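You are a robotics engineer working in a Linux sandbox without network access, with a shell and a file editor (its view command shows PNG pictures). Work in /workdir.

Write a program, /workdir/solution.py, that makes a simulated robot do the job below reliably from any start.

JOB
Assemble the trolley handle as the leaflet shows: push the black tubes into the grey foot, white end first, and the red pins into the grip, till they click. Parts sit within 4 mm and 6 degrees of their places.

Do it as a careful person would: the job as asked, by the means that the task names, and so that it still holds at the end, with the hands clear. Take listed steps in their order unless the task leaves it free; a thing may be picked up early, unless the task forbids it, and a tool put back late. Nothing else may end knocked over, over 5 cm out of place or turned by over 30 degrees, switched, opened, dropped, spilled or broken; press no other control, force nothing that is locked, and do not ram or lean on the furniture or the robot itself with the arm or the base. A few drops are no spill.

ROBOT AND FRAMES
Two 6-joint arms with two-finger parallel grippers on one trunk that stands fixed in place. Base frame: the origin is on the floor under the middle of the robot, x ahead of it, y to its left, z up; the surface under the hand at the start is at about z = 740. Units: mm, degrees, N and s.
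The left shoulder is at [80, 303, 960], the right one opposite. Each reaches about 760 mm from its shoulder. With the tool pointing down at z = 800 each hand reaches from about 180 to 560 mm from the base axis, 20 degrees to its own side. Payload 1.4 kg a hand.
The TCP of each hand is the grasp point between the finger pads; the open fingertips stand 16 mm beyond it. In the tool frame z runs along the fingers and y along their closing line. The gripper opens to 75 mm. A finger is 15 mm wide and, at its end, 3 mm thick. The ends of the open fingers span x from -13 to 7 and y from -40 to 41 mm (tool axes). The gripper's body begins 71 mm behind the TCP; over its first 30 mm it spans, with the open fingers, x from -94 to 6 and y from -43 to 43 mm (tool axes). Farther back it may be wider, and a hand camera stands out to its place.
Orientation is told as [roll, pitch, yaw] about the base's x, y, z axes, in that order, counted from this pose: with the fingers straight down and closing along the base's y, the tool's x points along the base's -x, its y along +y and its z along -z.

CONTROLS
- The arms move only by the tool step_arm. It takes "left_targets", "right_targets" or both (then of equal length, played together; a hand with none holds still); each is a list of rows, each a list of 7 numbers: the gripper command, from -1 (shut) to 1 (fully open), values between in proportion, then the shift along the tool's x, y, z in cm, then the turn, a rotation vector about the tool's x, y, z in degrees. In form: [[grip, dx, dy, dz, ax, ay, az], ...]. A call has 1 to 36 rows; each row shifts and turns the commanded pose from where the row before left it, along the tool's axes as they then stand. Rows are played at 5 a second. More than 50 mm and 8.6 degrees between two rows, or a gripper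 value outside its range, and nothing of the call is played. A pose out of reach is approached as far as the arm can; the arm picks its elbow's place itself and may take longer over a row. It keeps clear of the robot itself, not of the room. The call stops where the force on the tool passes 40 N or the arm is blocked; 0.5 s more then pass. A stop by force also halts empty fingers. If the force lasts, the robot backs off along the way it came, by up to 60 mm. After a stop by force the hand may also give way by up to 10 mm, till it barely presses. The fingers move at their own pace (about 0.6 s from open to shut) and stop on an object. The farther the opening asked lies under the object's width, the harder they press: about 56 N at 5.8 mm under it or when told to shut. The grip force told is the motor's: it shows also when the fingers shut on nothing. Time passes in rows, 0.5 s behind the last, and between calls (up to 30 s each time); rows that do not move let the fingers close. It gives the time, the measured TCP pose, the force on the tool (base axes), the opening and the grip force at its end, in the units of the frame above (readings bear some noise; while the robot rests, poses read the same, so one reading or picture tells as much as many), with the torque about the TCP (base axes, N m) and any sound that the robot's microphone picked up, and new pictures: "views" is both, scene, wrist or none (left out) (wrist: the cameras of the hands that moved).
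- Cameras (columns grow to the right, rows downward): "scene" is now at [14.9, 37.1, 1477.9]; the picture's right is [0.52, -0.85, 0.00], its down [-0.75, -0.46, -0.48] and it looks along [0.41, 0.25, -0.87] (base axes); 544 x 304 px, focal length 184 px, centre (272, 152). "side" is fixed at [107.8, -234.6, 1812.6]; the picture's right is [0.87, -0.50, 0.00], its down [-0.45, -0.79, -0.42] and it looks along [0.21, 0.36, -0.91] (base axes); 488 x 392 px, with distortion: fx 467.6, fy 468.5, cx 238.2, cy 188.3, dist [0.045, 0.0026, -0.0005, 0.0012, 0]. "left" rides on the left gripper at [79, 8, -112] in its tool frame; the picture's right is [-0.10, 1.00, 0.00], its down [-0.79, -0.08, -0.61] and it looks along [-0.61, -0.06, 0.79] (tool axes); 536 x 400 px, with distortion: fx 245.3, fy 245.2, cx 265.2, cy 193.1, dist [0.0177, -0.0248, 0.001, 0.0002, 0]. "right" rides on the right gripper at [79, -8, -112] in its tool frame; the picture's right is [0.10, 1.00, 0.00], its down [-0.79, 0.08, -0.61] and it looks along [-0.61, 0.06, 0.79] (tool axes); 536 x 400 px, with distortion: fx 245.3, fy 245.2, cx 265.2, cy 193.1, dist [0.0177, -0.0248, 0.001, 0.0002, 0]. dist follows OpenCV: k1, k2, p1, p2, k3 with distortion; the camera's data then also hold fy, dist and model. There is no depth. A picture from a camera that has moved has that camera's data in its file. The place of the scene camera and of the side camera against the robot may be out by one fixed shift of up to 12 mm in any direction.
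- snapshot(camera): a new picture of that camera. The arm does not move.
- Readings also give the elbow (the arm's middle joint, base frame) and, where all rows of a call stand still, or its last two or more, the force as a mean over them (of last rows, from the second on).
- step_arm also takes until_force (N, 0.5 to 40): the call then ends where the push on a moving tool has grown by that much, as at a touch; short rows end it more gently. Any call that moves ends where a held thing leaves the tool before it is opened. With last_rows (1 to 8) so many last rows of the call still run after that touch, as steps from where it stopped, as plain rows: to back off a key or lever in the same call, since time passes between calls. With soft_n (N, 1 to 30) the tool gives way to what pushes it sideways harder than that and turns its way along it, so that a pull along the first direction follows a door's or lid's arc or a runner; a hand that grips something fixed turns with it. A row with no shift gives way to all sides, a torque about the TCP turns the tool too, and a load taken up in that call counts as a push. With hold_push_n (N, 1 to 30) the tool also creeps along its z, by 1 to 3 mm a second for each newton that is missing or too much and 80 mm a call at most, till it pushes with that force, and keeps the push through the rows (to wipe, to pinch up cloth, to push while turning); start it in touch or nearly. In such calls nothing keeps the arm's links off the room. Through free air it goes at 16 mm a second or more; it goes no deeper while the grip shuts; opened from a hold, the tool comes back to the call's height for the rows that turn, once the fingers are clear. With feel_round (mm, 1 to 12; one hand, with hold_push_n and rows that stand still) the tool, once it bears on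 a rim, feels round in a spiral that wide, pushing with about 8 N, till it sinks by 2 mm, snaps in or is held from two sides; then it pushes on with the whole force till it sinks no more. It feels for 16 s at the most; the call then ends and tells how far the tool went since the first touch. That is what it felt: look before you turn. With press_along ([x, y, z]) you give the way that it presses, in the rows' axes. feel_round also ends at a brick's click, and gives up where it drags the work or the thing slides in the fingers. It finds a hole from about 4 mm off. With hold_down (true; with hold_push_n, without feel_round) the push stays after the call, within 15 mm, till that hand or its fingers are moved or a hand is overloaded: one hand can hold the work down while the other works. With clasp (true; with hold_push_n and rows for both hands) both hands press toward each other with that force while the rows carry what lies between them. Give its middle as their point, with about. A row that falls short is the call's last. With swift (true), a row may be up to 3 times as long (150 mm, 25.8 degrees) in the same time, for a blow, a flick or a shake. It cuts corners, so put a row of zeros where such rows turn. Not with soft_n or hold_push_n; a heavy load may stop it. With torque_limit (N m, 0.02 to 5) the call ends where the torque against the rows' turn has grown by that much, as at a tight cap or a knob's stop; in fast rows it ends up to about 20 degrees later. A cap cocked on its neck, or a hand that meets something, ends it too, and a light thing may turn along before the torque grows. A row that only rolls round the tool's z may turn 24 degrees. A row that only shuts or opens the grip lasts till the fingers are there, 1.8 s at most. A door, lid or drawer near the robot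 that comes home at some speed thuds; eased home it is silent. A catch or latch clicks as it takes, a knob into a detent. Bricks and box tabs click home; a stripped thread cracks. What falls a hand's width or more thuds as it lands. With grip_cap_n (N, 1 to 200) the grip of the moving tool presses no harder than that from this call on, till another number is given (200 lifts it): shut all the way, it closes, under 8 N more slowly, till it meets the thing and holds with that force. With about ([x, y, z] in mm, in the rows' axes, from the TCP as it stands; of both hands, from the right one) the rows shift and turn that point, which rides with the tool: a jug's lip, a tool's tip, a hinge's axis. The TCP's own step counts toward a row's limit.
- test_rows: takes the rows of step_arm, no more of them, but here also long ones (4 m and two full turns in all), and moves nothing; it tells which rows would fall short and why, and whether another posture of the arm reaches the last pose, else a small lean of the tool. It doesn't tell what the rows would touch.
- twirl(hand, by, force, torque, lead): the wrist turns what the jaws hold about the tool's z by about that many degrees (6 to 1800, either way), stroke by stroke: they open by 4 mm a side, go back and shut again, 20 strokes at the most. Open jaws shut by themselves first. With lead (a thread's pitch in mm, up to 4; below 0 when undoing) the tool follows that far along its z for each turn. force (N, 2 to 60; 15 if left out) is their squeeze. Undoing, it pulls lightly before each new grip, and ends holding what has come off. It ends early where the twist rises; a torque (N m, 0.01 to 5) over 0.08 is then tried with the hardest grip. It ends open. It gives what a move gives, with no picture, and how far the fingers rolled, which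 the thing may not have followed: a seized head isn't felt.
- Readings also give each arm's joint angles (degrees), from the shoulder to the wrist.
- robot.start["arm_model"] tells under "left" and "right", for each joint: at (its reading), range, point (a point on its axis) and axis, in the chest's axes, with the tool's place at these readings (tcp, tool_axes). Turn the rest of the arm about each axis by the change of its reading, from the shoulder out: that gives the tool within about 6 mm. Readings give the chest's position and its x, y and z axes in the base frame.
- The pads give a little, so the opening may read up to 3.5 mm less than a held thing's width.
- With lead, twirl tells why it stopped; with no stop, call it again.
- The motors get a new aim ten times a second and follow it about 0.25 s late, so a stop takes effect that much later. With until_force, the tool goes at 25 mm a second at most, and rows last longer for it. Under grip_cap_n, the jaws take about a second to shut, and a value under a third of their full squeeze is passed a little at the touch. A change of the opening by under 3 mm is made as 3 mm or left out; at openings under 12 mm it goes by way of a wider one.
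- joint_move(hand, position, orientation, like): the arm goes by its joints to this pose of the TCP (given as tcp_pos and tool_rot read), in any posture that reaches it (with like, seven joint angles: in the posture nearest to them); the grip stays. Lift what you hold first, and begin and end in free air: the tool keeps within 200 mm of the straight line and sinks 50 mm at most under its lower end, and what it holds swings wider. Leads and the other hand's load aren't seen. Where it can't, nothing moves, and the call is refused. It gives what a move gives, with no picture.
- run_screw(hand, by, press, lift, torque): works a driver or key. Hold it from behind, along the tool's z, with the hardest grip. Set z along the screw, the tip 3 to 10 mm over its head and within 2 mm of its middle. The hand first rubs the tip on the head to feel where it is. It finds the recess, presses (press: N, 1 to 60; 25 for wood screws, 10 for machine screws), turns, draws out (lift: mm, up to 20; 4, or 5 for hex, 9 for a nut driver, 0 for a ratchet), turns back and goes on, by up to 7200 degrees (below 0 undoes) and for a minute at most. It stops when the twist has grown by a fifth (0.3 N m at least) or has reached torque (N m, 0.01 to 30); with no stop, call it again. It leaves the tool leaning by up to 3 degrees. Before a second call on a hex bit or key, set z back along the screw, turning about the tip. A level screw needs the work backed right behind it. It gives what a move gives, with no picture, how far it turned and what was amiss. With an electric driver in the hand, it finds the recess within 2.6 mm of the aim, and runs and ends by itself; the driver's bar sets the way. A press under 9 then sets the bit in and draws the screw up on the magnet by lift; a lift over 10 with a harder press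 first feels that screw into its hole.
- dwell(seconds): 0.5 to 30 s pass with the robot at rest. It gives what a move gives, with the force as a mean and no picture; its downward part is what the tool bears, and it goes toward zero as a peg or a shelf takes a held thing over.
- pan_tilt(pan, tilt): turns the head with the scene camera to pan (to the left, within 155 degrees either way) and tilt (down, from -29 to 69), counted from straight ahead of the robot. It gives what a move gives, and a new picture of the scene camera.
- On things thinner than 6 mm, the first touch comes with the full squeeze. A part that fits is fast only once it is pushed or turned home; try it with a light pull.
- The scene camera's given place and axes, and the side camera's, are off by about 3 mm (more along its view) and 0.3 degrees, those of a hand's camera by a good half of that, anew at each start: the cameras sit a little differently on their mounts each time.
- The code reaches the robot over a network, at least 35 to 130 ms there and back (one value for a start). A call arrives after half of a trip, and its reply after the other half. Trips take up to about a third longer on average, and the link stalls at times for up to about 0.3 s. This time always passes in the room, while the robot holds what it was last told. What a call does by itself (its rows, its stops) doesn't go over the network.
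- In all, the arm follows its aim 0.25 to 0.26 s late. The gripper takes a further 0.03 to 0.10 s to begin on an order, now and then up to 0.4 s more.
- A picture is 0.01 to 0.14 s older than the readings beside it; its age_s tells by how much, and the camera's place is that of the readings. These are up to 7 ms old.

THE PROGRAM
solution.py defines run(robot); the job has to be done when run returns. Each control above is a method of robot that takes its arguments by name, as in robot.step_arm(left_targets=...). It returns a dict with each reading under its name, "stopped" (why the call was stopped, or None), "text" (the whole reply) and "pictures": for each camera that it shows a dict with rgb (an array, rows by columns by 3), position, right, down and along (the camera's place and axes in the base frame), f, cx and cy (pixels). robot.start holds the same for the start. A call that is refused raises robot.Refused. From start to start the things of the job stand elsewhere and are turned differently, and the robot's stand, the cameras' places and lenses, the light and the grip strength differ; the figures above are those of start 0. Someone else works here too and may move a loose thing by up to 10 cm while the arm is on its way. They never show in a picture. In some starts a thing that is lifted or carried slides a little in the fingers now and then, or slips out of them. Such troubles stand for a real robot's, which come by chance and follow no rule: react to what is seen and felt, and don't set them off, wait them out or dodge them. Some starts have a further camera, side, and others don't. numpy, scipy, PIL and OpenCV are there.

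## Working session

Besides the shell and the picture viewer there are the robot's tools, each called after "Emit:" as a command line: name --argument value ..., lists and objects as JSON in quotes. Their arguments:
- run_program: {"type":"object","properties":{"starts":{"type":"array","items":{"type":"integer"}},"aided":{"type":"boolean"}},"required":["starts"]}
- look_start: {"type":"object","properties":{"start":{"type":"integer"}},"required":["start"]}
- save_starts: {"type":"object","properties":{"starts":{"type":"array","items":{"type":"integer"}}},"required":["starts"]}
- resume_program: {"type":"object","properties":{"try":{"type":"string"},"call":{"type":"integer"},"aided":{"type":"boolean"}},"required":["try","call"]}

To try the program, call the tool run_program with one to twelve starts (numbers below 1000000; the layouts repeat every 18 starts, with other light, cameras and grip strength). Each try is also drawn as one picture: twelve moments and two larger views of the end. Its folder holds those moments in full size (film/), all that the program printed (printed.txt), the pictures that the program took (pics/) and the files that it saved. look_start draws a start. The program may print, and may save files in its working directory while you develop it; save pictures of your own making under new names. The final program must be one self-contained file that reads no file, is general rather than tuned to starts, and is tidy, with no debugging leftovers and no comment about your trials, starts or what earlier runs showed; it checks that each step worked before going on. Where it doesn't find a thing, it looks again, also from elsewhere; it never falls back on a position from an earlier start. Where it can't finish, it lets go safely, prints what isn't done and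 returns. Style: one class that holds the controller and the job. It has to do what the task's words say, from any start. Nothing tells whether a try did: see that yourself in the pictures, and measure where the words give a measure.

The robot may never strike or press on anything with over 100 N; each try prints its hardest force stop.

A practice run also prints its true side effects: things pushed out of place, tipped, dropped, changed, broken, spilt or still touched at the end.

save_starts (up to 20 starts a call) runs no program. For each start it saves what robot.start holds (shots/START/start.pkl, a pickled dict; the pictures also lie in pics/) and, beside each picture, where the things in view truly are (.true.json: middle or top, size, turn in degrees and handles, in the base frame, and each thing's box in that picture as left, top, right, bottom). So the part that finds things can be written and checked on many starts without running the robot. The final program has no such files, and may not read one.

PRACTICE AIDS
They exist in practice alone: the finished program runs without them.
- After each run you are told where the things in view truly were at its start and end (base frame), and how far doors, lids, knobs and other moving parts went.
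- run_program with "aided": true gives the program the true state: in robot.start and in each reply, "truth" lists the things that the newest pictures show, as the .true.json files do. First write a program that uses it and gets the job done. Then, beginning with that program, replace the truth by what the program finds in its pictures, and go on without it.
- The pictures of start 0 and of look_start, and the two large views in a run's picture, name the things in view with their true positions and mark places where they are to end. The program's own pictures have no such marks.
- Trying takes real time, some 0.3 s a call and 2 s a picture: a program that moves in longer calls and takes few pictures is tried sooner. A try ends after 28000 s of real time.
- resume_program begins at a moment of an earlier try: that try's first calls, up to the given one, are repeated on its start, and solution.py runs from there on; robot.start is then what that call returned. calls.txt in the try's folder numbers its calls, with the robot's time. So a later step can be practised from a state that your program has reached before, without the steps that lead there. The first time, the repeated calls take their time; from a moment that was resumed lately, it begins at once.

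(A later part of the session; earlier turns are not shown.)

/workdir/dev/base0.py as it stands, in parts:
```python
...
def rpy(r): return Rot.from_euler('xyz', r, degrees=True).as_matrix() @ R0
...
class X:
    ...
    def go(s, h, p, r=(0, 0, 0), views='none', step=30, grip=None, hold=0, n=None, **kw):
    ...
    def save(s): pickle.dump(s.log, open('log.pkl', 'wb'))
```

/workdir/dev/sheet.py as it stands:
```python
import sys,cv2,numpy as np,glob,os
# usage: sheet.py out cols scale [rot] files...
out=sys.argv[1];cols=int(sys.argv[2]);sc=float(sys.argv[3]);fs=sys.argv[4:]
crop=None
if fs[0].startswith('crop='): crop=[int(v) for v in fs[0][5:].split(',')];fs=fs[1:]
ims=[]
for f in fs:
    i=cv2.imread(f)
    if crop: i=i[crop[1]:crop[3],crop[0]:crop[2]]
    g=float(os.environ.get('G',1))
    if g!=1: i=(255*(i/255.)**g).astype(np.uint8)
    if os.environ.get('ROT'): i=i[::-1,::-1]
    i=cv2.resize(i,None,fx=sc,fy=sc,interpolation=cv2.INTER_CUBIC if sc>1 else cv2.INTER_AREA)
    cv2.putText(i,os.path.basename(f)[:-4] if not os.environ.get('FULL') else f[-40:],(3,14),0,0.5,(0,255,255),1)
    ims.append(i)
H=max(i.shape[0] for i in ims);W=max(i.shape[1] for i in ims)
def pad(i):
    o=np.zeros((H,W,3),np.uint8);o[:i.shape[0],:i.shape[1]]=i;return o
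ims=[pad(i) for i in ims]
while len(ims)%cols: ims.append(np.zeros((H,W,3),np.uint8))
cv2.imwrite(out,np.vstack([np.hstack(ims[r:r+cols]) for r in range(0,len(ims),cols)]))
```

View /workdir/tmp/a.png

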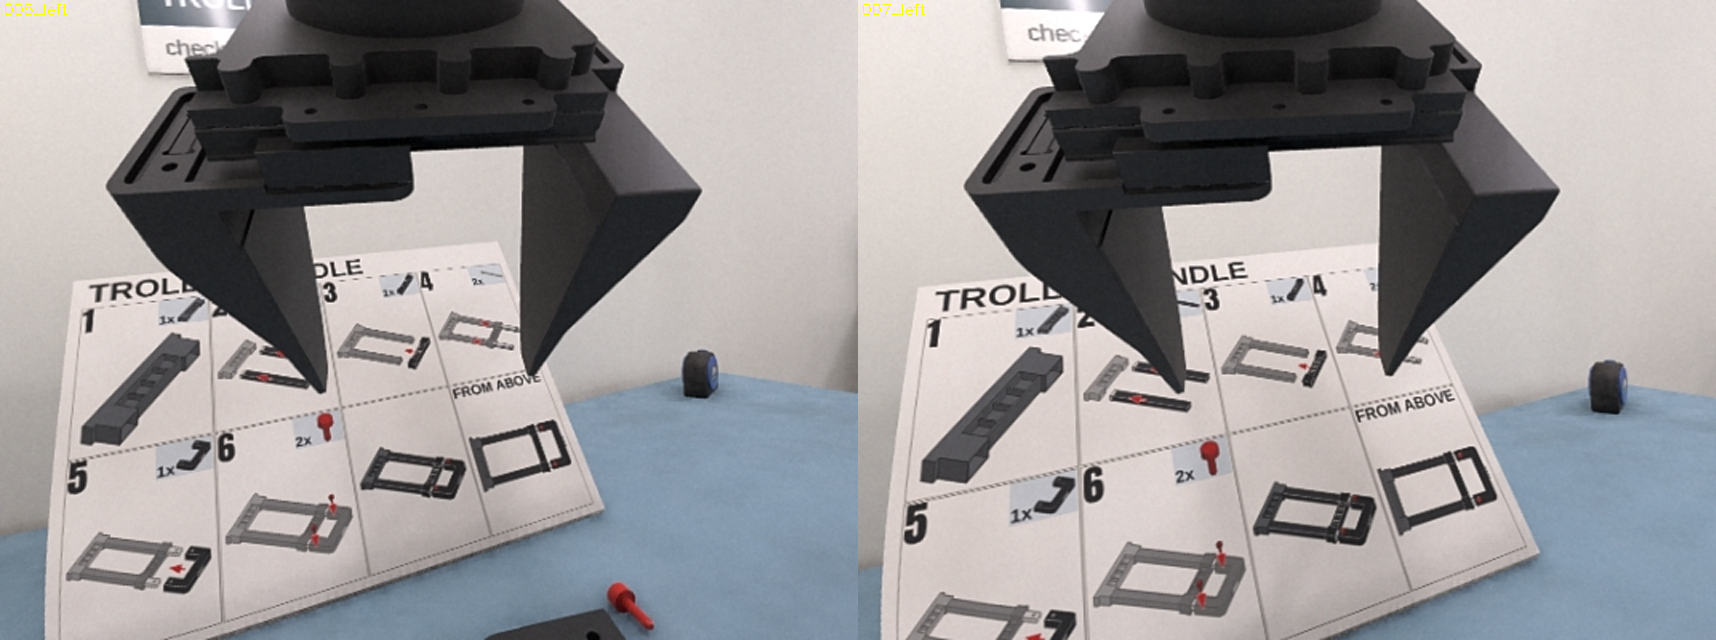

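View /workdir/tmp/b.png

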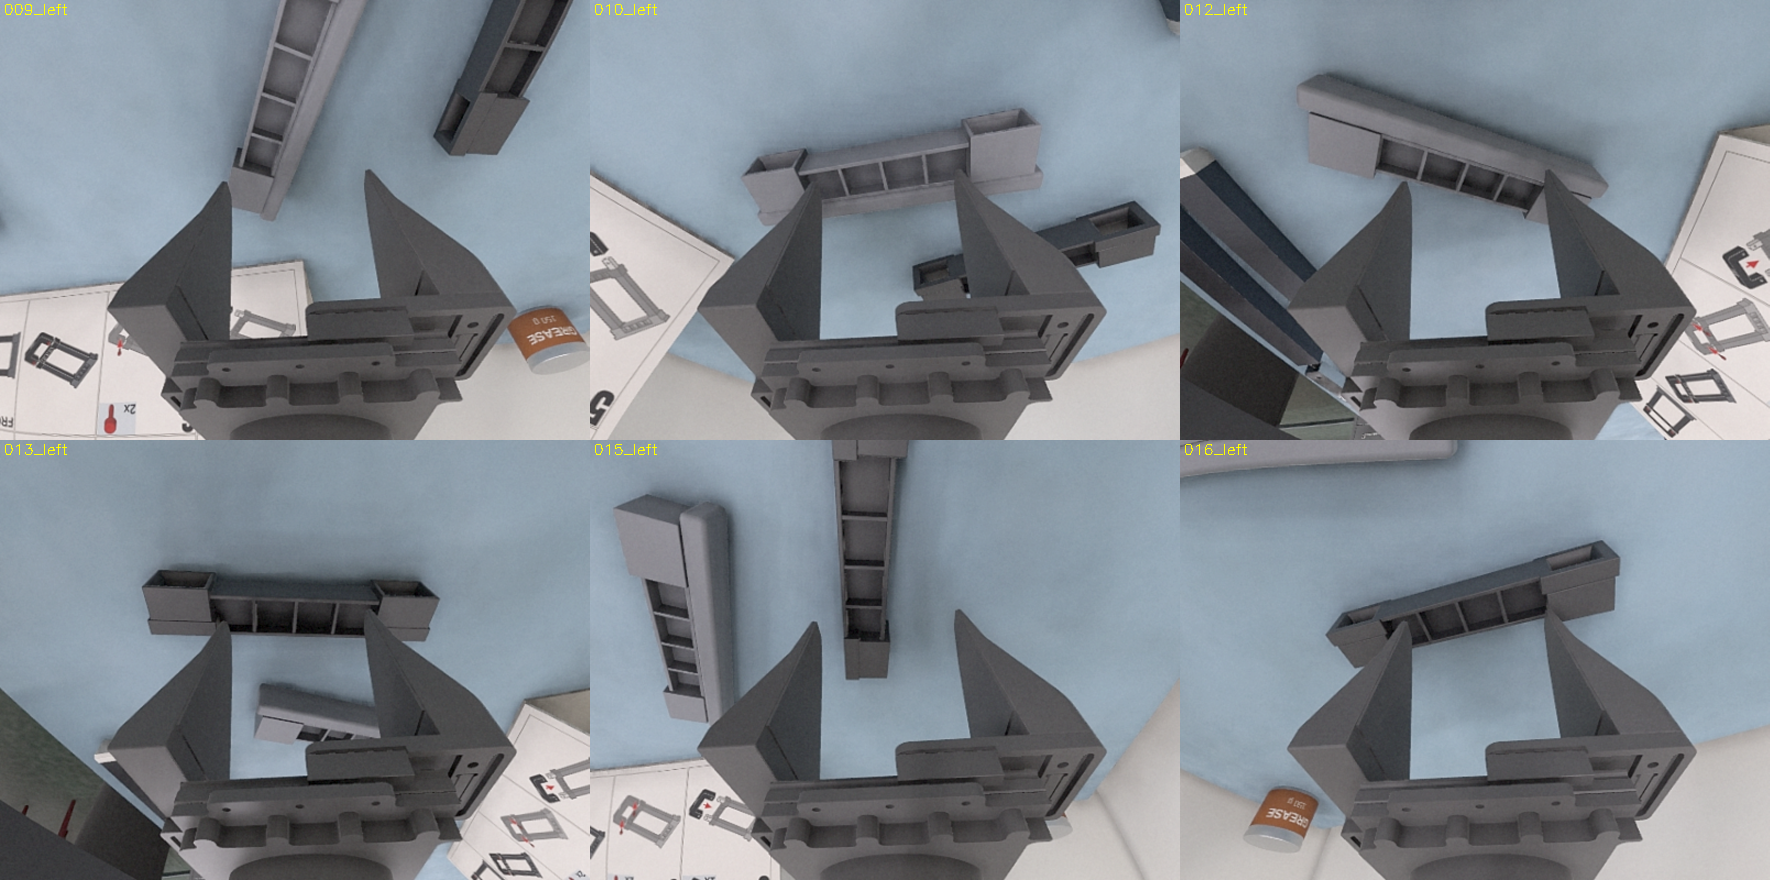

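View /workdir/tmp/c.png

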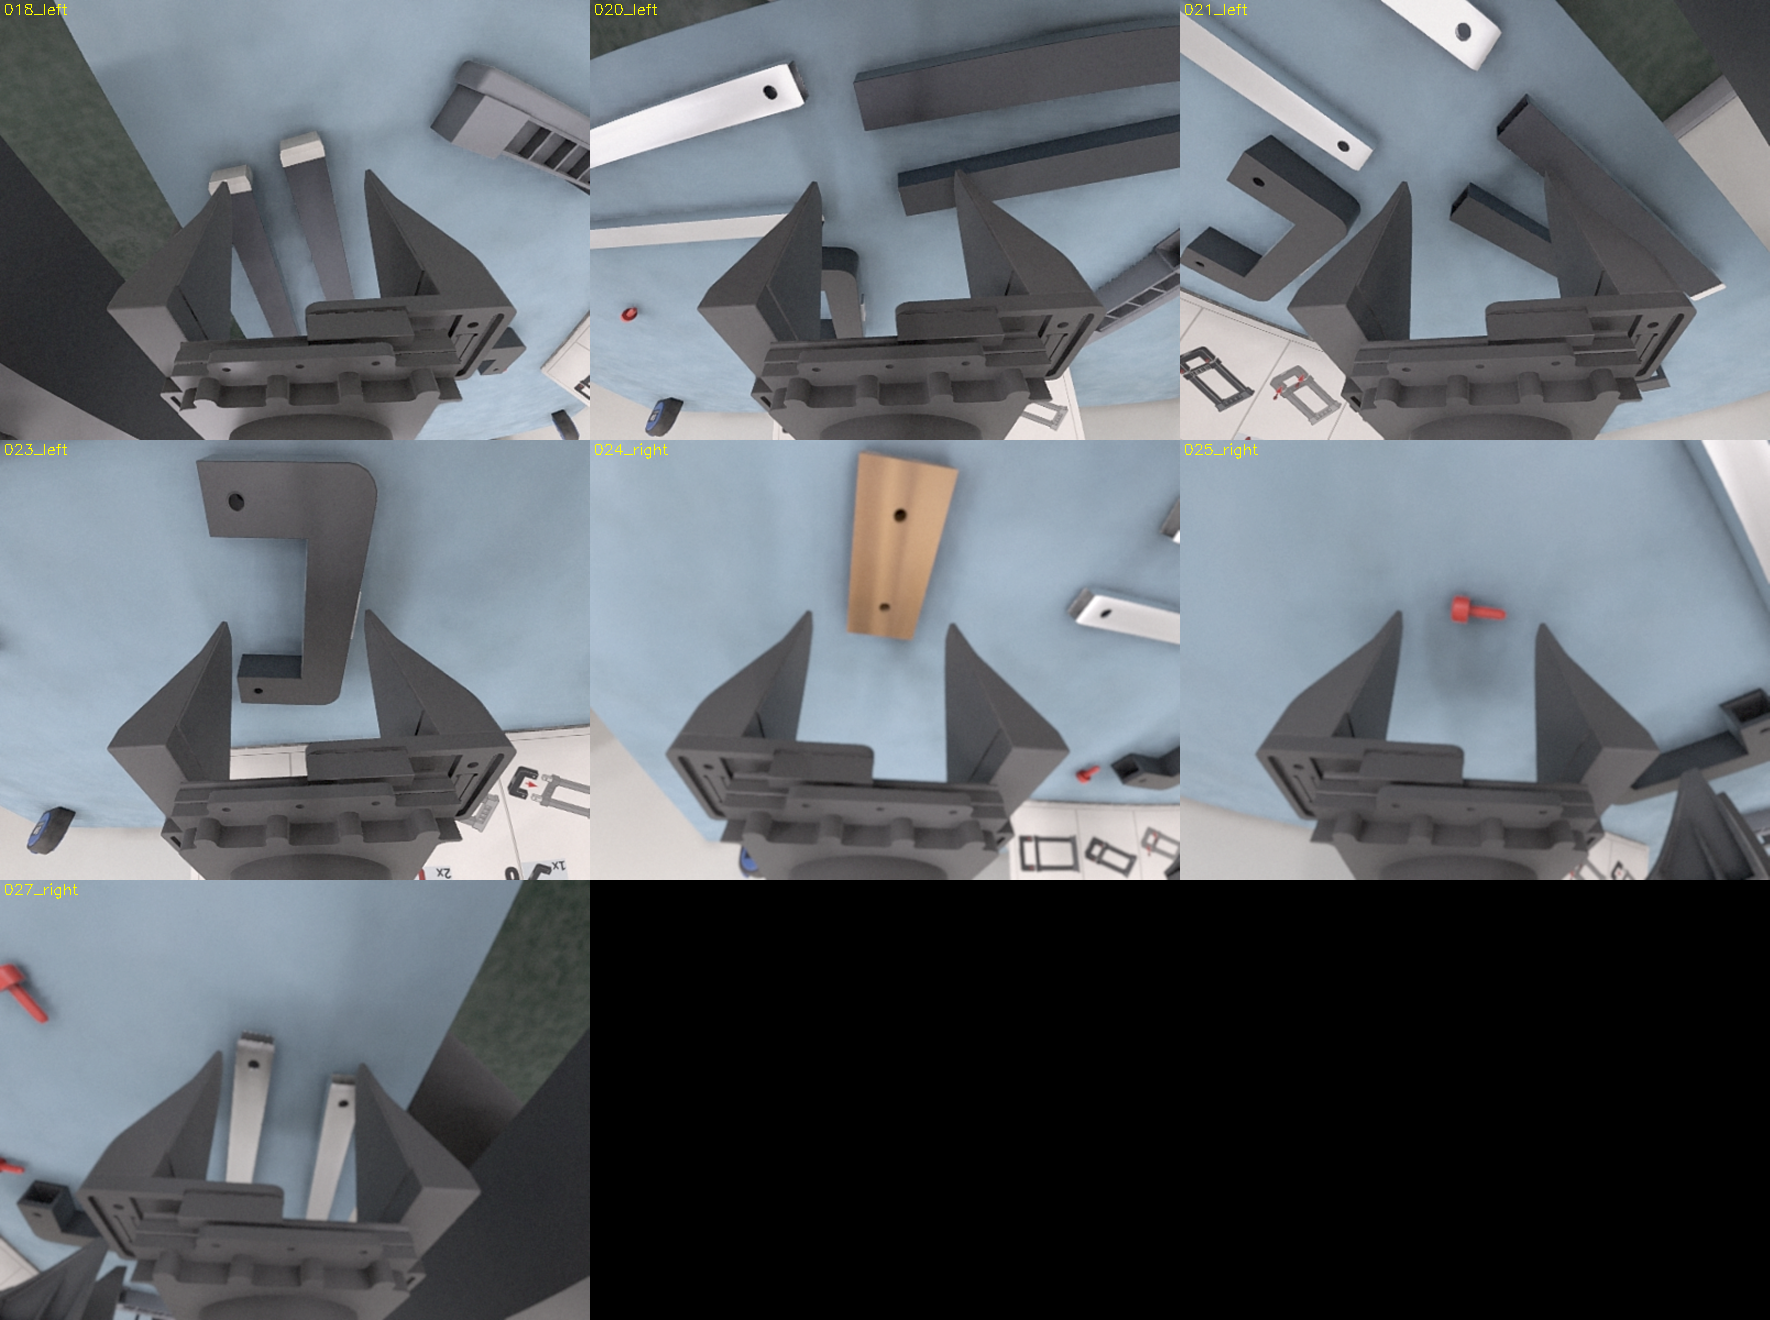

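```bash
cd /workdir; cat > dev/fitkin.py <<'E'
import pickle,numpy as np
from scipy.spatial.transform import Rotation as Rot
from scipy.optimize import least_squares
np.set_printoptions(precision=2,suppress=True,linewidth=200)
R0=np.diag([-1.,1,-1])
logs=pickle.load(open('runs/004_start0/log.pkl','rb'))+[pickle.load(open(f'shots/{i}/start.pkl','rb')) for i in range(18)]
def rx(a):return Rot.from_euler('x',a,degrees=True).as_matrix()
def ry(a):return Rot.from_euler('y',a,degrees=True).as_matrix()
def rz(a):return Rot.from_euler('z',a,degrees=True).as_matrix()
def fk(g,s,q):
    # s=+1 left
    p=np.array([g[0],s*g[1],g[2]]);R=rz(-s*q[0])
    p=p+R@[g[3],0,0];R=R@ry(q[1])
    p=p+R@[0,0,g[4]];R=R@ry(q[3])
    p=p+R@[-g[6],0,g[5]];R=R@ry(q[4])
    p=p+R@[0,0,g[7]];R=R@rx(-s*(q[5]-90))
    R=R@rz(-s*q[6])
    p=p+R@[g[9],s*g[10],g[8]]
    return p,R
def res(g):
    o=[]
    for l in logs:
        for h,s in(('left',1),('right',-1)):
            p,R=fk(g,s,l[h+'_joint angles'])
            Rm=Rot.from_euler('xyz',l[h+'_tool_rot'],degrees=True).as_matrix()@R0
            o.append(np.r_[p-l[h+'_tcp_pos'],np.degrees(Rot.from_matrix(R@Rm.T).as_rotvec())])
    return np.array(o)
g=least_squares(lambda g:res(g).ravel(),[60,300,960,20,264,245,60,74,165,44,0]).x
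print(g);print(res(g).std(0),abs(res(g)).max(0))
for l in logs[-3:]+logs[4:6]:
  for h in('left','right'):
    if h in l['pictures']:
        c=l['pictures'][h];Rm=Rot.from_euler('xyz',l[h+'_tool_rot'],degrees=True).as_matrix()@R0
        print(h,Rm.T@(c['position']-l[h+'_tcp_pos']),np.round(Rm.T@c['right'],4).tolist(),np.round(Rm.T@c['along'],4).tolist())
E
python3 dev/fitkin.py
cat dev/base0.py - > solution.py <<'E'
def cam(x, h, target, yaw, tilt, dist, off=0):
    # put the camera at dist from target, with the target off degrees above the picture centre
    R = Rot.from_euler('z', yaw, degrees=True).as_matrix() @ rpy([0, -tilt, 0])
    a = np.radians(37.6 - off)
    d = R @ np.array([-np.sin(a), 0, np.cos(a)])
    c = np.array(target, float) - d * dist
    p = c - R @ np.array([79, 8 if h == 'left' else -8, -112])
    if p[2] < 795: p[2] = 795
    x.go(h, p + [0, 0, 0], R, views='wrist')
def run(robot):
    x = X(robot)
    x.go('left', [450, 340, 900], [0, 0, 0])
    f = np.array([447, 342, 753.]); u = np.array([np.cos(np.radians(-30)), np.sin(np.radians(-30)), 0]); v = np.cross([0, 0, 1], u)
    cam(x, 'left', f - 20 * v, 60, 0, 170, 15)
    cam(x, 'left', f - 20 * v, 60, 30, 130, 20)
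    cam(x, 'left', f - 20 * v - 65 * u, 60, 40, 90, 20)
    cam(x, 'left', f - 20 * v - 65 * u, 30, 40, 90, 20)
    cam(x, 'left', f - 20 * v - 65 * u, -30, 35, 90, 20)
    cam(x, 'left', f, -30, 0, 170, 20)
    cam(x, 'left', f, -30, -20, 170, 15)
    cam(x, 'left', f, -90, 20, 140, 20)
    f = np.array([420, 470, 753.]); u = np.array([np.cos(np.radians(-15)), np.sin(np.radians(-15)), 0]); v = np.cross([0, 0, 1], u)
    cam(x, 'left', f, -90, 0, 160, 20)
    cam(x, 'left', f, -95, 30, 130, 20)
    cam(x, 'left', f - 65 * u, -95, 40, 90, 20)
    cam(x, 'left', f - 65 * u, -50, 35, 90, 20)
    cam(x, 'left', f, -15, -20, 170, 15)
    cam(x, 'left', f - 65 * u, 30, 35, 90, 20)
    cam(x, 'left', f - 65 * u, 75, 35, 90, 20)
    cam(x, 'left', f, 75, 20, 140, 20)
    x.go('left', [350, 380, 850], [0, 0, 0])
    cam(x, 'left', [280, 378, 749], -40, 30, 100, 20)
    cam(x, 'left', [280, 378, 749], -80, 40, 80, 20)
    x.go('left', [330, 250, 850], [0, 0, 0])
    cam(x, 'left', [296, 150, 749], 80, 40, 80, 20)
    cam(x, 'left', [296, 150, 749], 40, 30, 90, 20)
    cam(x, 'left', [309, 84, 747], -60, 40, 80, 20)
    cam(x, 'left', [309, 84, 747], -20, 10, 120, 20)
    cam(x, 'left', [427, 50, 753], -10, 0, 170, 20)
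    cam(x, 'left', [427, 50, 753], -60, 20, 160, 20)
    cam(x, 'left', [427, 50, 753], 40, 20, 160, 20)
    x.go('left', [350, 250, 900], [0, 0, 0])
    x.go('right', [400, -150, 850], [0, 0, 0])
    cam(x, 'right', [427, 10, 753], 80, 30, 140, 20)
    cam(x, 'right', [363, 22, 753], 80, 40, 80, 20)
    cam(x, 'right', [417, -194, 748], 30, 40, 70, 20)
    x.go('right', [350, -100, 900], [0, 0, 0])
    x.go('left', [400, 150, 900], [0, 0, 0])
    x.go('left', [380, 100, 880], Rot.from_euler('z', -90, degrees=True).as_matrix() @ rpy([0, -45, 0]), views='wrist')
    x.go('right', [350, -100, 900], [0, 0, 0], grip=-1, hold=3)
    x.go('left', [380, 90, 880], Rot.from_euler('z', -90, degrees=True).as_matrix() @ rpy([0, -45, 0]), views='wrist')
    x.save()
E
```

```text
[ 59.99 300.03 959.65  20.11 263.97 244.88  60.04  73.61 166.5   44.06  -0.05]
[0.21 0.2  0.23 0.05 0.05 0.04] [0.56 0.59 0.48 0.1  0.11 0.1 ]
left [  79.51    7.15 -112.8 ] [-0.0972, 0.9953, 0.0011] [-0.6092, -0.0604, 0.7908]
right [  78.7    -7.43 -112.06] [0.0984, 0.9952, 0.0] [-0.609, 0.0602, 0.7908]
left [  78.2     8.23 -112.87] [-0.0988, 0.995, 0.0007] [-0.6075, -0.0609, 0.792]
right [  79.02   -7.78 -112.2 ] [0.0962, 0.9954, -0.0007] [-0.6075, 0.0593, 0.7921]
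left [  80.09    7.02 -112.73] [-0.0967, 0.9953, 0.0006] [-0.6088, -0.0597, 0.791]
right [  79.12   -7.12 -111.98] [0.0983, 0.9952, -0.0001] [-0.6086, 0.0603, 0.7912]
left [  78.76    8.52 -112.66] [-0.0991, 0.9951, 0.0004] [-0.6101, -0.0611, 0.79]
left [  78.77    8.77 -112.78] [-0.0984, 0.9951, 0.0008] [-0.6099, -0.061, 0.7902]
```

Emit:
run_program --starts '[0]' --aided true

```text
start 0: the program ran to its end; ended at 77 s after 38 calls; force stops 1, the hardest at 44 N; side effects: none; picture: runs/005_start0/film.png
truly, at the start (base frame, mm): handle foot middle [447.0, 342.0, 753.0], turned -30.0 degrees; guide bezel middle [420.0, 470.0, 753.0], turned -15.0 degrees; inner tube middle [224.0, -28.0, 747.0], turned 4.0 degrees; inner tube middle [300.0, -51.0, 747.0], turned -4.0 degrees; hand grip middle [427.0, 50.0, 753.0], turned 79.0 degrees; outer tube middle [232.0, 252.0, 749.0], turned -1.0 degrees; outer tube middle [289.0, 264.0, 749.0], turned 4.0 degrees; lock pin middle [417.0, -194.0, 748.0], turned -60.0 degrees; lock pin middle [506.0, -32.0, 748.0], turned -4.0 degrees; pin block middle [278.0, -315.0, 750.0], turned -90.0 degrees
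truly, at the end (base frame, mm): handle foot middle [446.0, 337.0, 753.0], turned -33.0 degrees; guide bezel middle [420.0, 470.0, 753.0], turned -15.0 degrees; inner tube middle [224.0, -28.0, 747.0], turned 4.0 degrees; inner tube middle [300.0, -51.0, 747.0], turned -4.0 degrees; hand grip middle [427.0, 51.0, 753.0], turned 79.0 degrees; outer tube middle [227.0, 262.0, 749.0], turned -3.0 degrees; outer tube middle [289.0, 264.0, 749.0], turned 4.0 degrees; lock pin middle [417.0, -194.0, 748.0], turned -60.0 degrees; lock pin middle [506.0, -32.0, 748.0], turned -4.0 degrees; pin block middle [278.0, -315.0, 750.0], turned -90.0 degrees; leaflet middle [702.0, 114.0, 873.0], turned -91.0 degrees
ed in row 3 (left hand): the force on the tool passed its limit at 44 N (the readings are from after the stop); the commanded pose is now the measured one
49.8 left cmd [345.4  62.2 795. ] [  0. -10. -20.] err [-15.1 190.3 -25.4] [ 26.3 -19.2  86.6] F [1.9, -1.1, -2.2] w 75.0 q [22.5, 32.8, 0.0, 118.6, 45.7, 125.0, 95.3] None
51.2 left cmd [452.8  37.3 803. ] [  0.   0. -10.] err [-94.4 305.7  20.8] [ 26.1 -19.   87.2] F [-1.0, -0.4, -1.7] w 75.0 q [-0.1, 21.7, 0.0, 116.5, 46.6, 118.9, 80.4] None
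53.4 left cmd [427.5  33.1 801.5] [  0. -20. -60.] err [-61.6 286.9  11.7] [ 24.9 -18.2  87.4] F [0.8, 0.5, 0.4] w 75.0 q [12.3, 21.2, 0.0, 125.2, 25.8, 128.7, 34.1] None
56.2 left cmd [443.6  53.5 801.5] [  0. -20.  40.] err [-90.9 278.6  20.2] [ 27.7 -11.2  56.2] F [0.7, 0.0, -0.5] w 75.0 q [11.7, 27.3, 0.0, 115.9, 56.9, 135.3, 117.6] None
58.2 left cmd [350. 250. 900.] [0. 0. 0.] err [-167.9   59.9   14.3] [ 29.4 -15.4  62.4] F [0.6, 0.2, 0.3] w 75.0 q [16.0, -21.2, 0.0, 138.2, 75.1, 119.3, 83.4] None
60.6 right cmd [ 400. -150.  850.] [0. 0. 0.] err [-2.8 -1.5  3.5] [ 0.1  0.5 -0. ] F [-2.8, -1.1, 0.4] w 75.0 q [21.2, 35.3, 0.0, 87.5, 57.6, 89.7, 21.2] None
63.8 right cmd [422.8  32.1 795. ] [  0. -30.  80.] err [ 0.4 -3.7  2.5] [-0.1  0.  -0.5] F [-3.0, -1.6, 0.1] w 75.0 q [38.7, 43.9, 0.0, 88.0, 24.6, 71.1, -36.8] None
65.0 right cmd [366.4  87.4 795. ] [  0. -40.  80.] err [ 1.4 -1.4 -4.4] [-0.8  0.3 -0.1] F [2.2, 1.8, -0.1] w 75.0 q [46.9, 40.3, 0.0, 100.8, 4.7, 69.8, -26.7] None
67.4 right cmd [ 476.6 -150.4  795. ] [  0. -40.  30.] err [-0.9  0.5 -3.2] [-0.2  0.6  0.5] F [2.0, 0.9, -0.2] w 75.0 q [17.8, 30.0, 0.0, 120.2, -8.9, 81.9, -9.8] None
69.8 right cmd [ 350. -100.  900.] [0. 0. 0.] err [ 1.7 -2.9  1.6] [-0.2 -0.4 -0. ] F [-1.9, -1.2, -1.2] w 75.0 q [30.6, 27.4, 0.0, 88.4, 64.0, 90.4, 30.7] None
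71.2 left cmd [400. 150. 900.] [0. 0. 0.] err [-115.   160.6    7.4] [ 29.4 -14.   62.4] F [-2.8, 0.5, -0.9] w 75.0 q [9.0, 2.3, 0.0, 120.4, 66.4, 119.7, 75.4] None
74.8 left cmd [380. 100. 880.] [ -0. -45. -90.] err [-56.1 188.3 -10.5] [ 29.9 -14.8  62.4] F [0.8, 0.2, 1.2] w 75.0 q [16.7, -16.0, 0.0, 151.4, 10.7, 106.3, -25.0] None
76.5 right cmd [ 350. -100.  900.] [0. 0. 0.] err [ 1.2 -2.1  1.7] [-0.1 -0.4 -0. ] F [-0.4, -0.5, -0.8] w 0.0 q [30.7, 27.4, 0.0, 88.3, 64.0, 90.3, 30.7] None
77.3 left cmd [380.  90. 880.] [ -0. -45. -90.] err [-53.3 196.8 -17.5] [ 30.5 -14.3  62. ] F [-1.3, 0.7, 0.4] w 75.0 q [16.9, -13.4, 0.0, 151.2, 9.1, 106.4, -24.9] None
```

```bash
cd /workdir; P=runs/005_start0/pics; cut -c1-230 runs/005_start0/printed.txt | sed -n 1,26p | cut -c1-130; grep stopped runs/005_start0/printed.txt | head -3; ls $P/*.png | xargs -n1 basename | tr '\n' ' '; L=($(ls $P/*_left.png)); G=0.6 python3 dev/sheet.py tmp/a.png 3 1.15 crop=0,0,536,300 ${L[@]:1:8};  G=0.5 python3 dev/sheet.py tmp/b.png 3 1.15 crop=0,0,536,300 ${L[@]:9:12}
```

```text
2.0 left cmd [450. 340. 900.] [0. 0. 0.] err [-3.9  1.5  3.6] [ 0.4  0.4 -0.1] F [-3.9, -0.7, -0.9] w 75.0 q [-5.4, 38.0, 0.0, 71.
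4.4 left cmd [450.8 332.5 797.9] [ 0.  0. 60.] err [2.6 0.2 5.5] [ 0.3 -0.9 -0.4] F [-0.2, 0.4, 0.9] w 75.0 q [-9.6, 41.1, 0.0, 89
6.0 left cmd [458.1 345.3 795. ] [  0. -30.  60.] err [-1.1  1.1 -4. ] [-0.2  0.8 -0.1] F [1.7, 0.9, -0.6] w 75.0 q [-1.2, 31.6, 0
7.2 left cmd [415.9 402.1 795. ] [ -0. -40.  60.] err [ 0.6 -1.1 -2.5] [-0.5  0.3  0.1] F [2.4, 0.6, -1.9] w 75.0 q [-6.9, 22.8, 0
8.9 left cmd [433.7 378.5 795. ] [  0. -40.  30.] err [-2.4 -0.4 -3.3] [0.1 0.6 0.3] F [-0.5, -1.0, -1.5] w 75.0 q [-7.6, 20.9, 0.
11.5 left cmd [426.5 321.5 795. ] [  0. -35. -30.] err [-1.2  0.3  1.6] [ 0.4 -0.3  0.3] F [-2.5, -0.3, -0.2] w 75.0 q [-9.1, 19.9
13.1 left cmd [466.9 321.3 803. ] [  0.   0. -30.] err [-1.9  0.7  2.7] [-0.3 -0.2 -0.1] F [-2.3, 0.0, 1.0] w 75.0 q [-0.1, 45.9, 
14.3 left cmd [467.4 321.  795. ] [  0.  20. -30.] err [-0.1  0.9  5.2] [-0.4 -0.1  0. ] F [-3.7, 0.7, 0.9] w 75.0 q [3.1, 69.1, 0
17.0 left cmd [439.  314.9 795. ] [  0. -20. -90.] err [-1.   0.7 -3.9] [ 0.4  0.6 -0. ] F [2.2, -0.1, -0.5] w 75.0 q [-4.5, 35.3,
18.6 left cmd [412.  439.4 795. ] [  0.   0. -90.] err [-2.2 -1.6 -3.1] [-0.6  0.5  0.4] F [1.0, 0.9, -0.7] w 75.0 q [-15.2, 32.6,
20.1 left cmd [409.6 442.4 795. ] [  0. -30. -95.] err [-3.  -1.7  2.3] [11.7  1.1  5.3] F [-1.8, -2.2, 0.5] w 75.0 q [-23.3, 36.7
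20.9 left cmd [344.3 431.2 795. ] [  0. -40. -95.] err [59.1  8.1 -0.4] [21.1  1.   5.4] F [1.8, 0.1, -0.3] w 75.0 q [-23.5, 36.6,
22.8 left cmd [388.  437.7 795. ] [  0. -35. -50.] err [60.   8.5 -1.2] [19.9 -0.2  2. ] F [0.2, 0.1, 0.1] w 75.0 q [-20.8, 30.0, 
25.4 left cmd [445.2 455.  795. ] [  0.  20. -15.] err [45.2  5.7  0.9] [15.8 -4.7 -3.5] F [1.3, 0.9, -0.5] w 75.0 q [-10.1, 80.7,
28.0 left cmd [411.  508.6 795. ] [ -0. -35.  30.] err [53.4  6.  16.8] [16.8 -5.9 -3.4] F [2.5, 0.9, -0.6] w 75.0 q [-23.3, 28.2,
30.0 left cmd [379.8 540.3 795. ] [  0. -35.  75.] err [56.1  4.6 25.5] [16.5 -6.6 -3.9] F [-2.7, -0.8, 0.9] w 75.0 q [-23.4, 28.0
31.2 left cmd [434.7 494.1 795. ] [  0. -20.  75.] err [51.3  7.5 22.3] [17.2 -6.5 -2.9] F [-2.9, -1.1, -0.3] w 75.0 q [-19.0, 36.
34.3 left cmd [350. 380. 850.] [0. 0. 0.] err [ 43.7   2.6 -27.7] [17.  -6.6 -2.8] F [-0.7, 0.3, 0.0] w 75.0 q [-5.1, 26.3, 0.0, 1
36.5 left cmd [313.6 339.4 795. ] [ -0. -30. -40.] err [ 50.3  20.8 -34.8] [16.9 -6.9 -2.8] F [-2.1, -1.0, 9.5] w 75.0 q [-9.7, 17
38.3 left cmd [283.4 312.6 795. ] [ -0. -40. -80.] err [ 79.   27.9 -33.4] [ 17.5 -13.5  -2.7] F [1.7, -1.0, 5.2] w 74.7 q [-14.3,
41.5 left cmd [330. 250. 850.] [0. 0. 0.] err [ 38.1   8.6 -63.8] [16.1 -7.  -3.4] F [-0.6, 0.1, 0.7] w 75.0 q [15.3, 29.3, 0.0, 1
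44.7 left cmd [315.2 212.6 795. ] [  0. -40.  80.] err [ 40.7  21.3 -36.1] [ 18.8  -1.3 -12.3] F [-6.2, -1.5, 23.3] w 75.0 q [34.6
46.5 left cmd [345.5 181.1 795. ] [  0. -30.  40.] err [ 23.9  61.  -31.1] [32.5 -2.1 -8.8] F [-18.0, -2.0, 32.6] w 73.2 q [32.5, 
47.5 left cmd [334.6  23.7 795. ] [  0. -40. -60.] err [ 35.9 223.6 -23.4] [ 27.5 -21.5  86.1] F [0.3, 0.9, 0.7] w 75.0 q [32.9, 3
49.8 left cmd [345.4  62.2 795. ] [  0. -10. -20.] err [-15.1 190.3 -25.4] [ 26.3 -19.2  86.6] F [1.9, -1.1, -2.2] w 75.0 q [22.5,
51.2 left cmd [452.8  37.3 803. ] [  0.   0. -10.] err [-94.4 305.7  20.8] [ 26.1 -19.   87.2] F [-1.0, -0.4, -1.7] w 75.0 q [-0.1
47.5 left cmd [334.6  23.7 795. ] [  0. -40. -60.] err [ 35.9 223.6 -23.4] [ 27.5 -21.5  86.1] F [0.3, 0.9, 0.7] w 75.0 q [32.9, 33.3, 0.0, 130.1, 8.1, 147.9, 45.4] stopped in row 3 (left hand): the force on the tool passed its limit at 44 N (the readings are from after the stop); the commanded pose is now the measured one
000_left.png 000_right.png 000_scene.png 000_side.png 002_left.png 003_left.png 005_left.png 006_left.png 007_left.png 009_left.png 010_left.png 011_left.png 013_left.png 014_left.png 015_left.png 016_left.png 018_left.png 019_left.png 021_left.png 022_left.png 025_left.png 026_left.png 029_left.png 030_left.png 031_left.png 033_left.png 034_left.png 035_left.png 037_left.png 041_right.png 042_right.png 043_right.png 047_left.png 050_left.png 
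```

View /workdir/tmp/a.png

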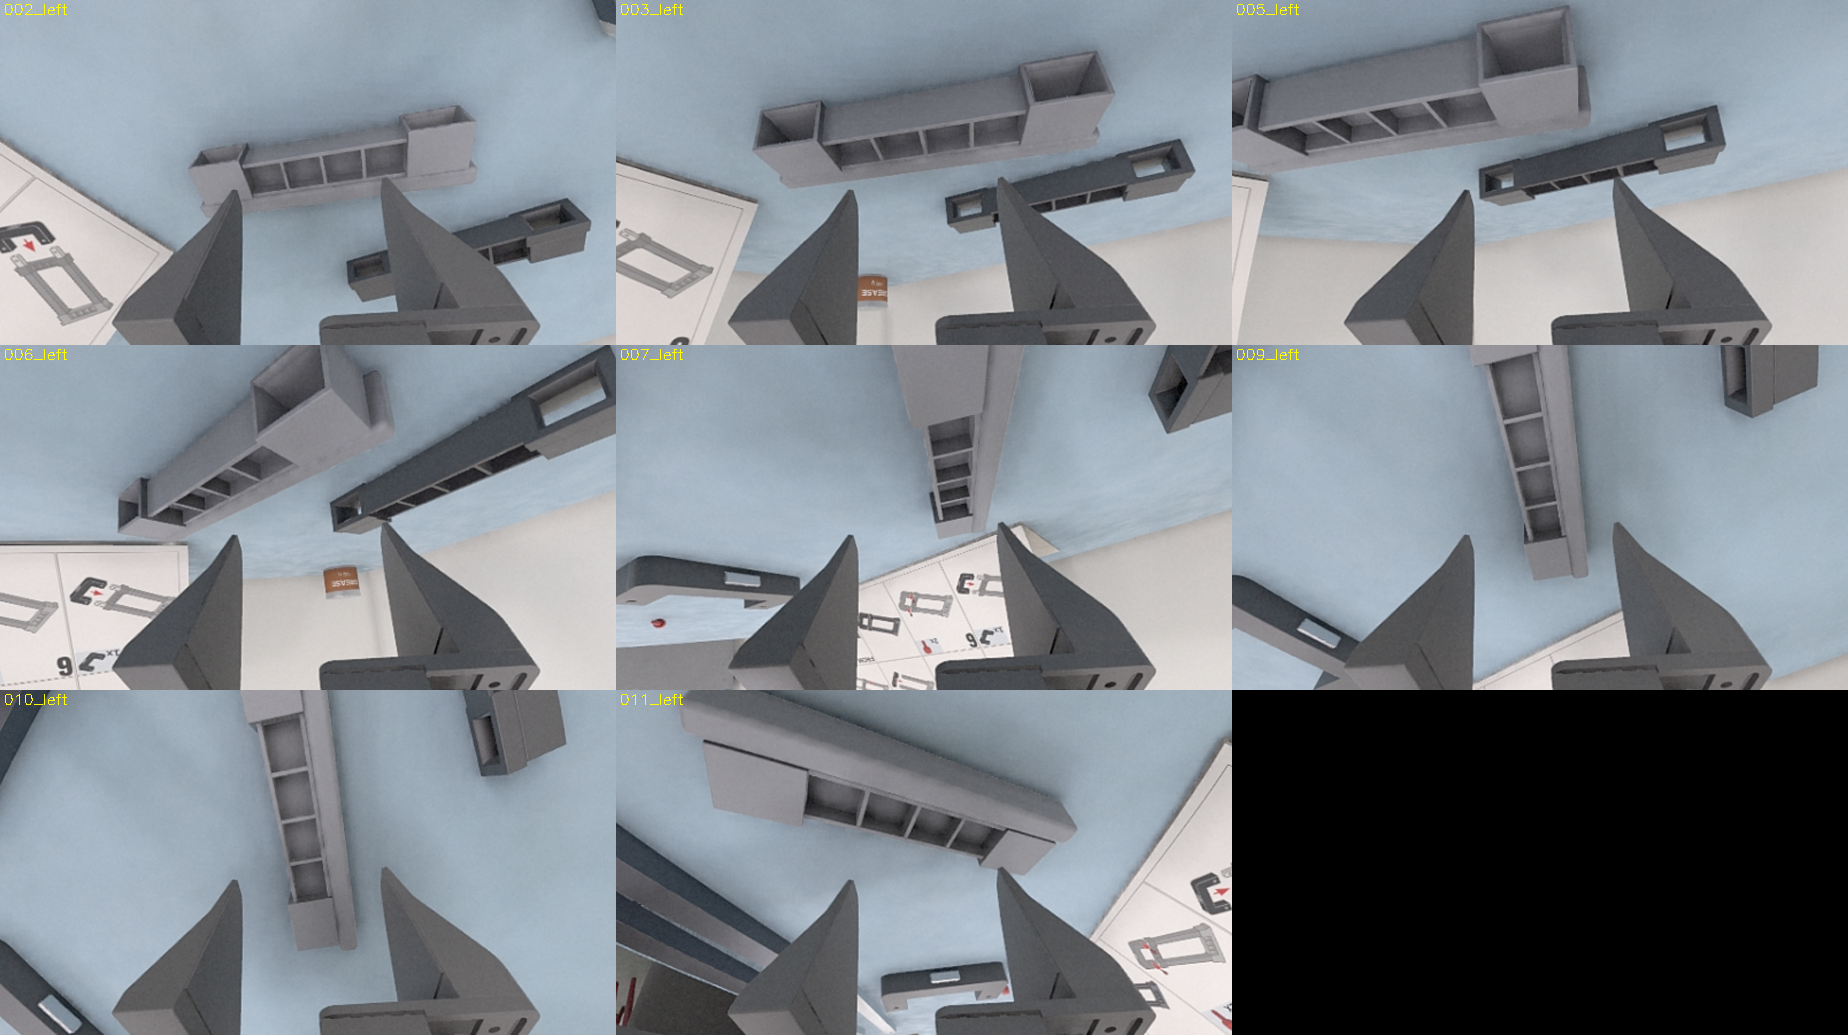

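View /workdir/tmp/b.png

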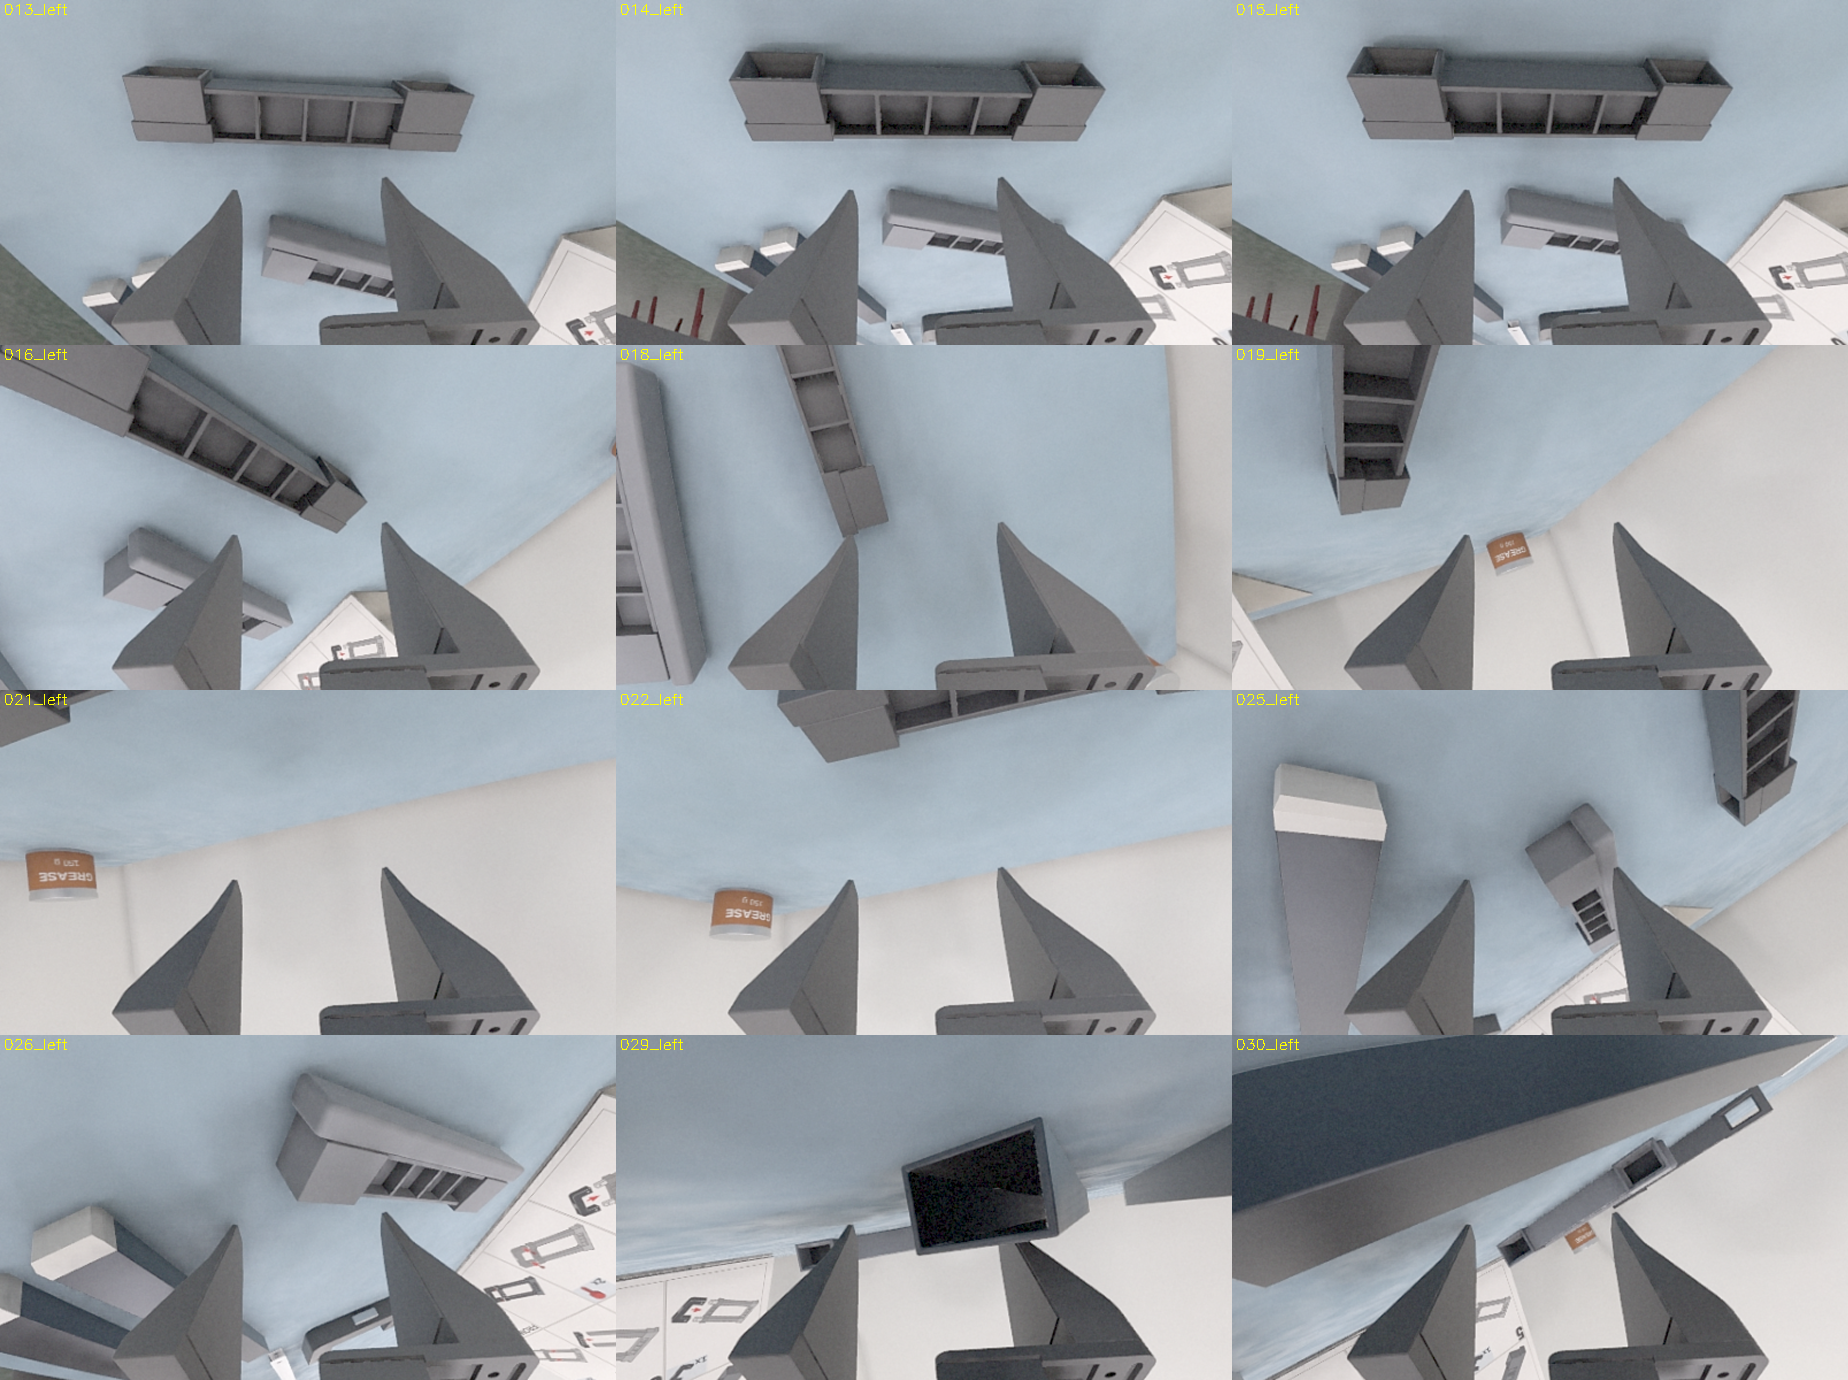

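```bash
cd /workdir; python3 - <<'E'
import pickle
L=pickle.load(open('runs/005_start0/log.pkl','rb'))
known=('clock','left_tcp','left_tool','left_ft','left_torque','left_gr','left_joint a','left_elbow','right_tcp','right_tool','right_ft','right_torque','right_gr','right_joint a','right_elbow','chest','head')
for i in (10,11,13,19,21,22,23,24):
    print(i,[l for l in L[i]['text'].split('\n') if not l.startswith(known)], [k for k in L[i] if k not in L[0]], L[i]['left_joint angles'])
E
P=runs/005_start0/pics;  G=0.6 python3 dev/sheet.py tmp/a.png 2 1.6 crop=0,0,536,300 $P/04[123]_right.png $P/050_left.png
```

```text
10 ['left hand out of reach, approached as far as the arm can: row 4 (row 4: joint 6 at its end (1 is at the shoulder); short by 2.0 mm and 5.0 degrees)', "left joints allow a turn about the tool's z of: [0.0, -240.0]"] ['left hand out of reach, approached as far as the arm can'] [-23.3, 36.7, 0.0, 98.1, 54.1, 73.7, -113.8]
11 ['left hand out of reach, approached as far as the arm can: row 1 (row 1: joint 6 at its end (1 is at the shoulder); short by 17.0 mm and 3.0 degrees)', "left joints allow a turn about the tool's z of: [0.0, -240.0]"] ['left hand out of reach, approached as far as the arm can'] [-23.5, 36.6, 0.0, 99.0, 53.6, 73.3, -113.8]
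13 ['left hand out of reach, approached as far as the arm can: row 10 (row 10: joint 4 at its end (1 is at the shoulder); short by 7.0 mm and 6.0 degrees)', "left joints allow a turn about the tool's z of: [90.0, 0.0]"] ['left hand out of reach, approached as far as the arm can'] [-10.1, 80.7, 0.0, 22.7, 87.4, 113.5, -23.5]
19 ["left joints allow a turn about the tool's z of: [10.0, -230.0]"] [] [-14.3, 19.8, 0.0, 140.8, 7.9, 63.4, -99.9]
21 ['left hand out of reach, approached as far as the arm can: row 13 (row 13: joint 6 at its end (1 is at the shoulder); short by 3.0 mm and 3.0 degrees)', "left joints allow a turn about the tool's z of: [240.0, 0.0]"] ['left hand out of reach, approached as far as the arm can'] [34.6, 42.1, 0.0, 115.8, 45.2, 145.3, 112.9]
22 ["left joints allow a turn about the tool's z of: [180.0, -60.0]"] [] [32.5, 34.3, 0.0, 128.2, 12.1, 145.7, 53.2]
23 ["left joints allow a turn about the tool's z of: [180.0, -70.0]", 'stops so far: 1, the hardest at 44 N', 'stopped in row 3 (left hand): the force on the tool passed its limit at 44 N (the readings are from after the stop); the commanded pose is now the measured one'] ['stops so far', 'stopped in row 3 (left hand)'] [32.9, 33.3, 0.0, 130.1, 8.1, 147.9, 45.4]
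24 ["left joints allow a turn about the tool's z of: [220.0, -20.0]", 'stops so far: 1, the hardest at 44 N'] ['stops so far'] [22.5, 32.8, 0.0, 118.6, 45.7, 125.0, 95.3]
```

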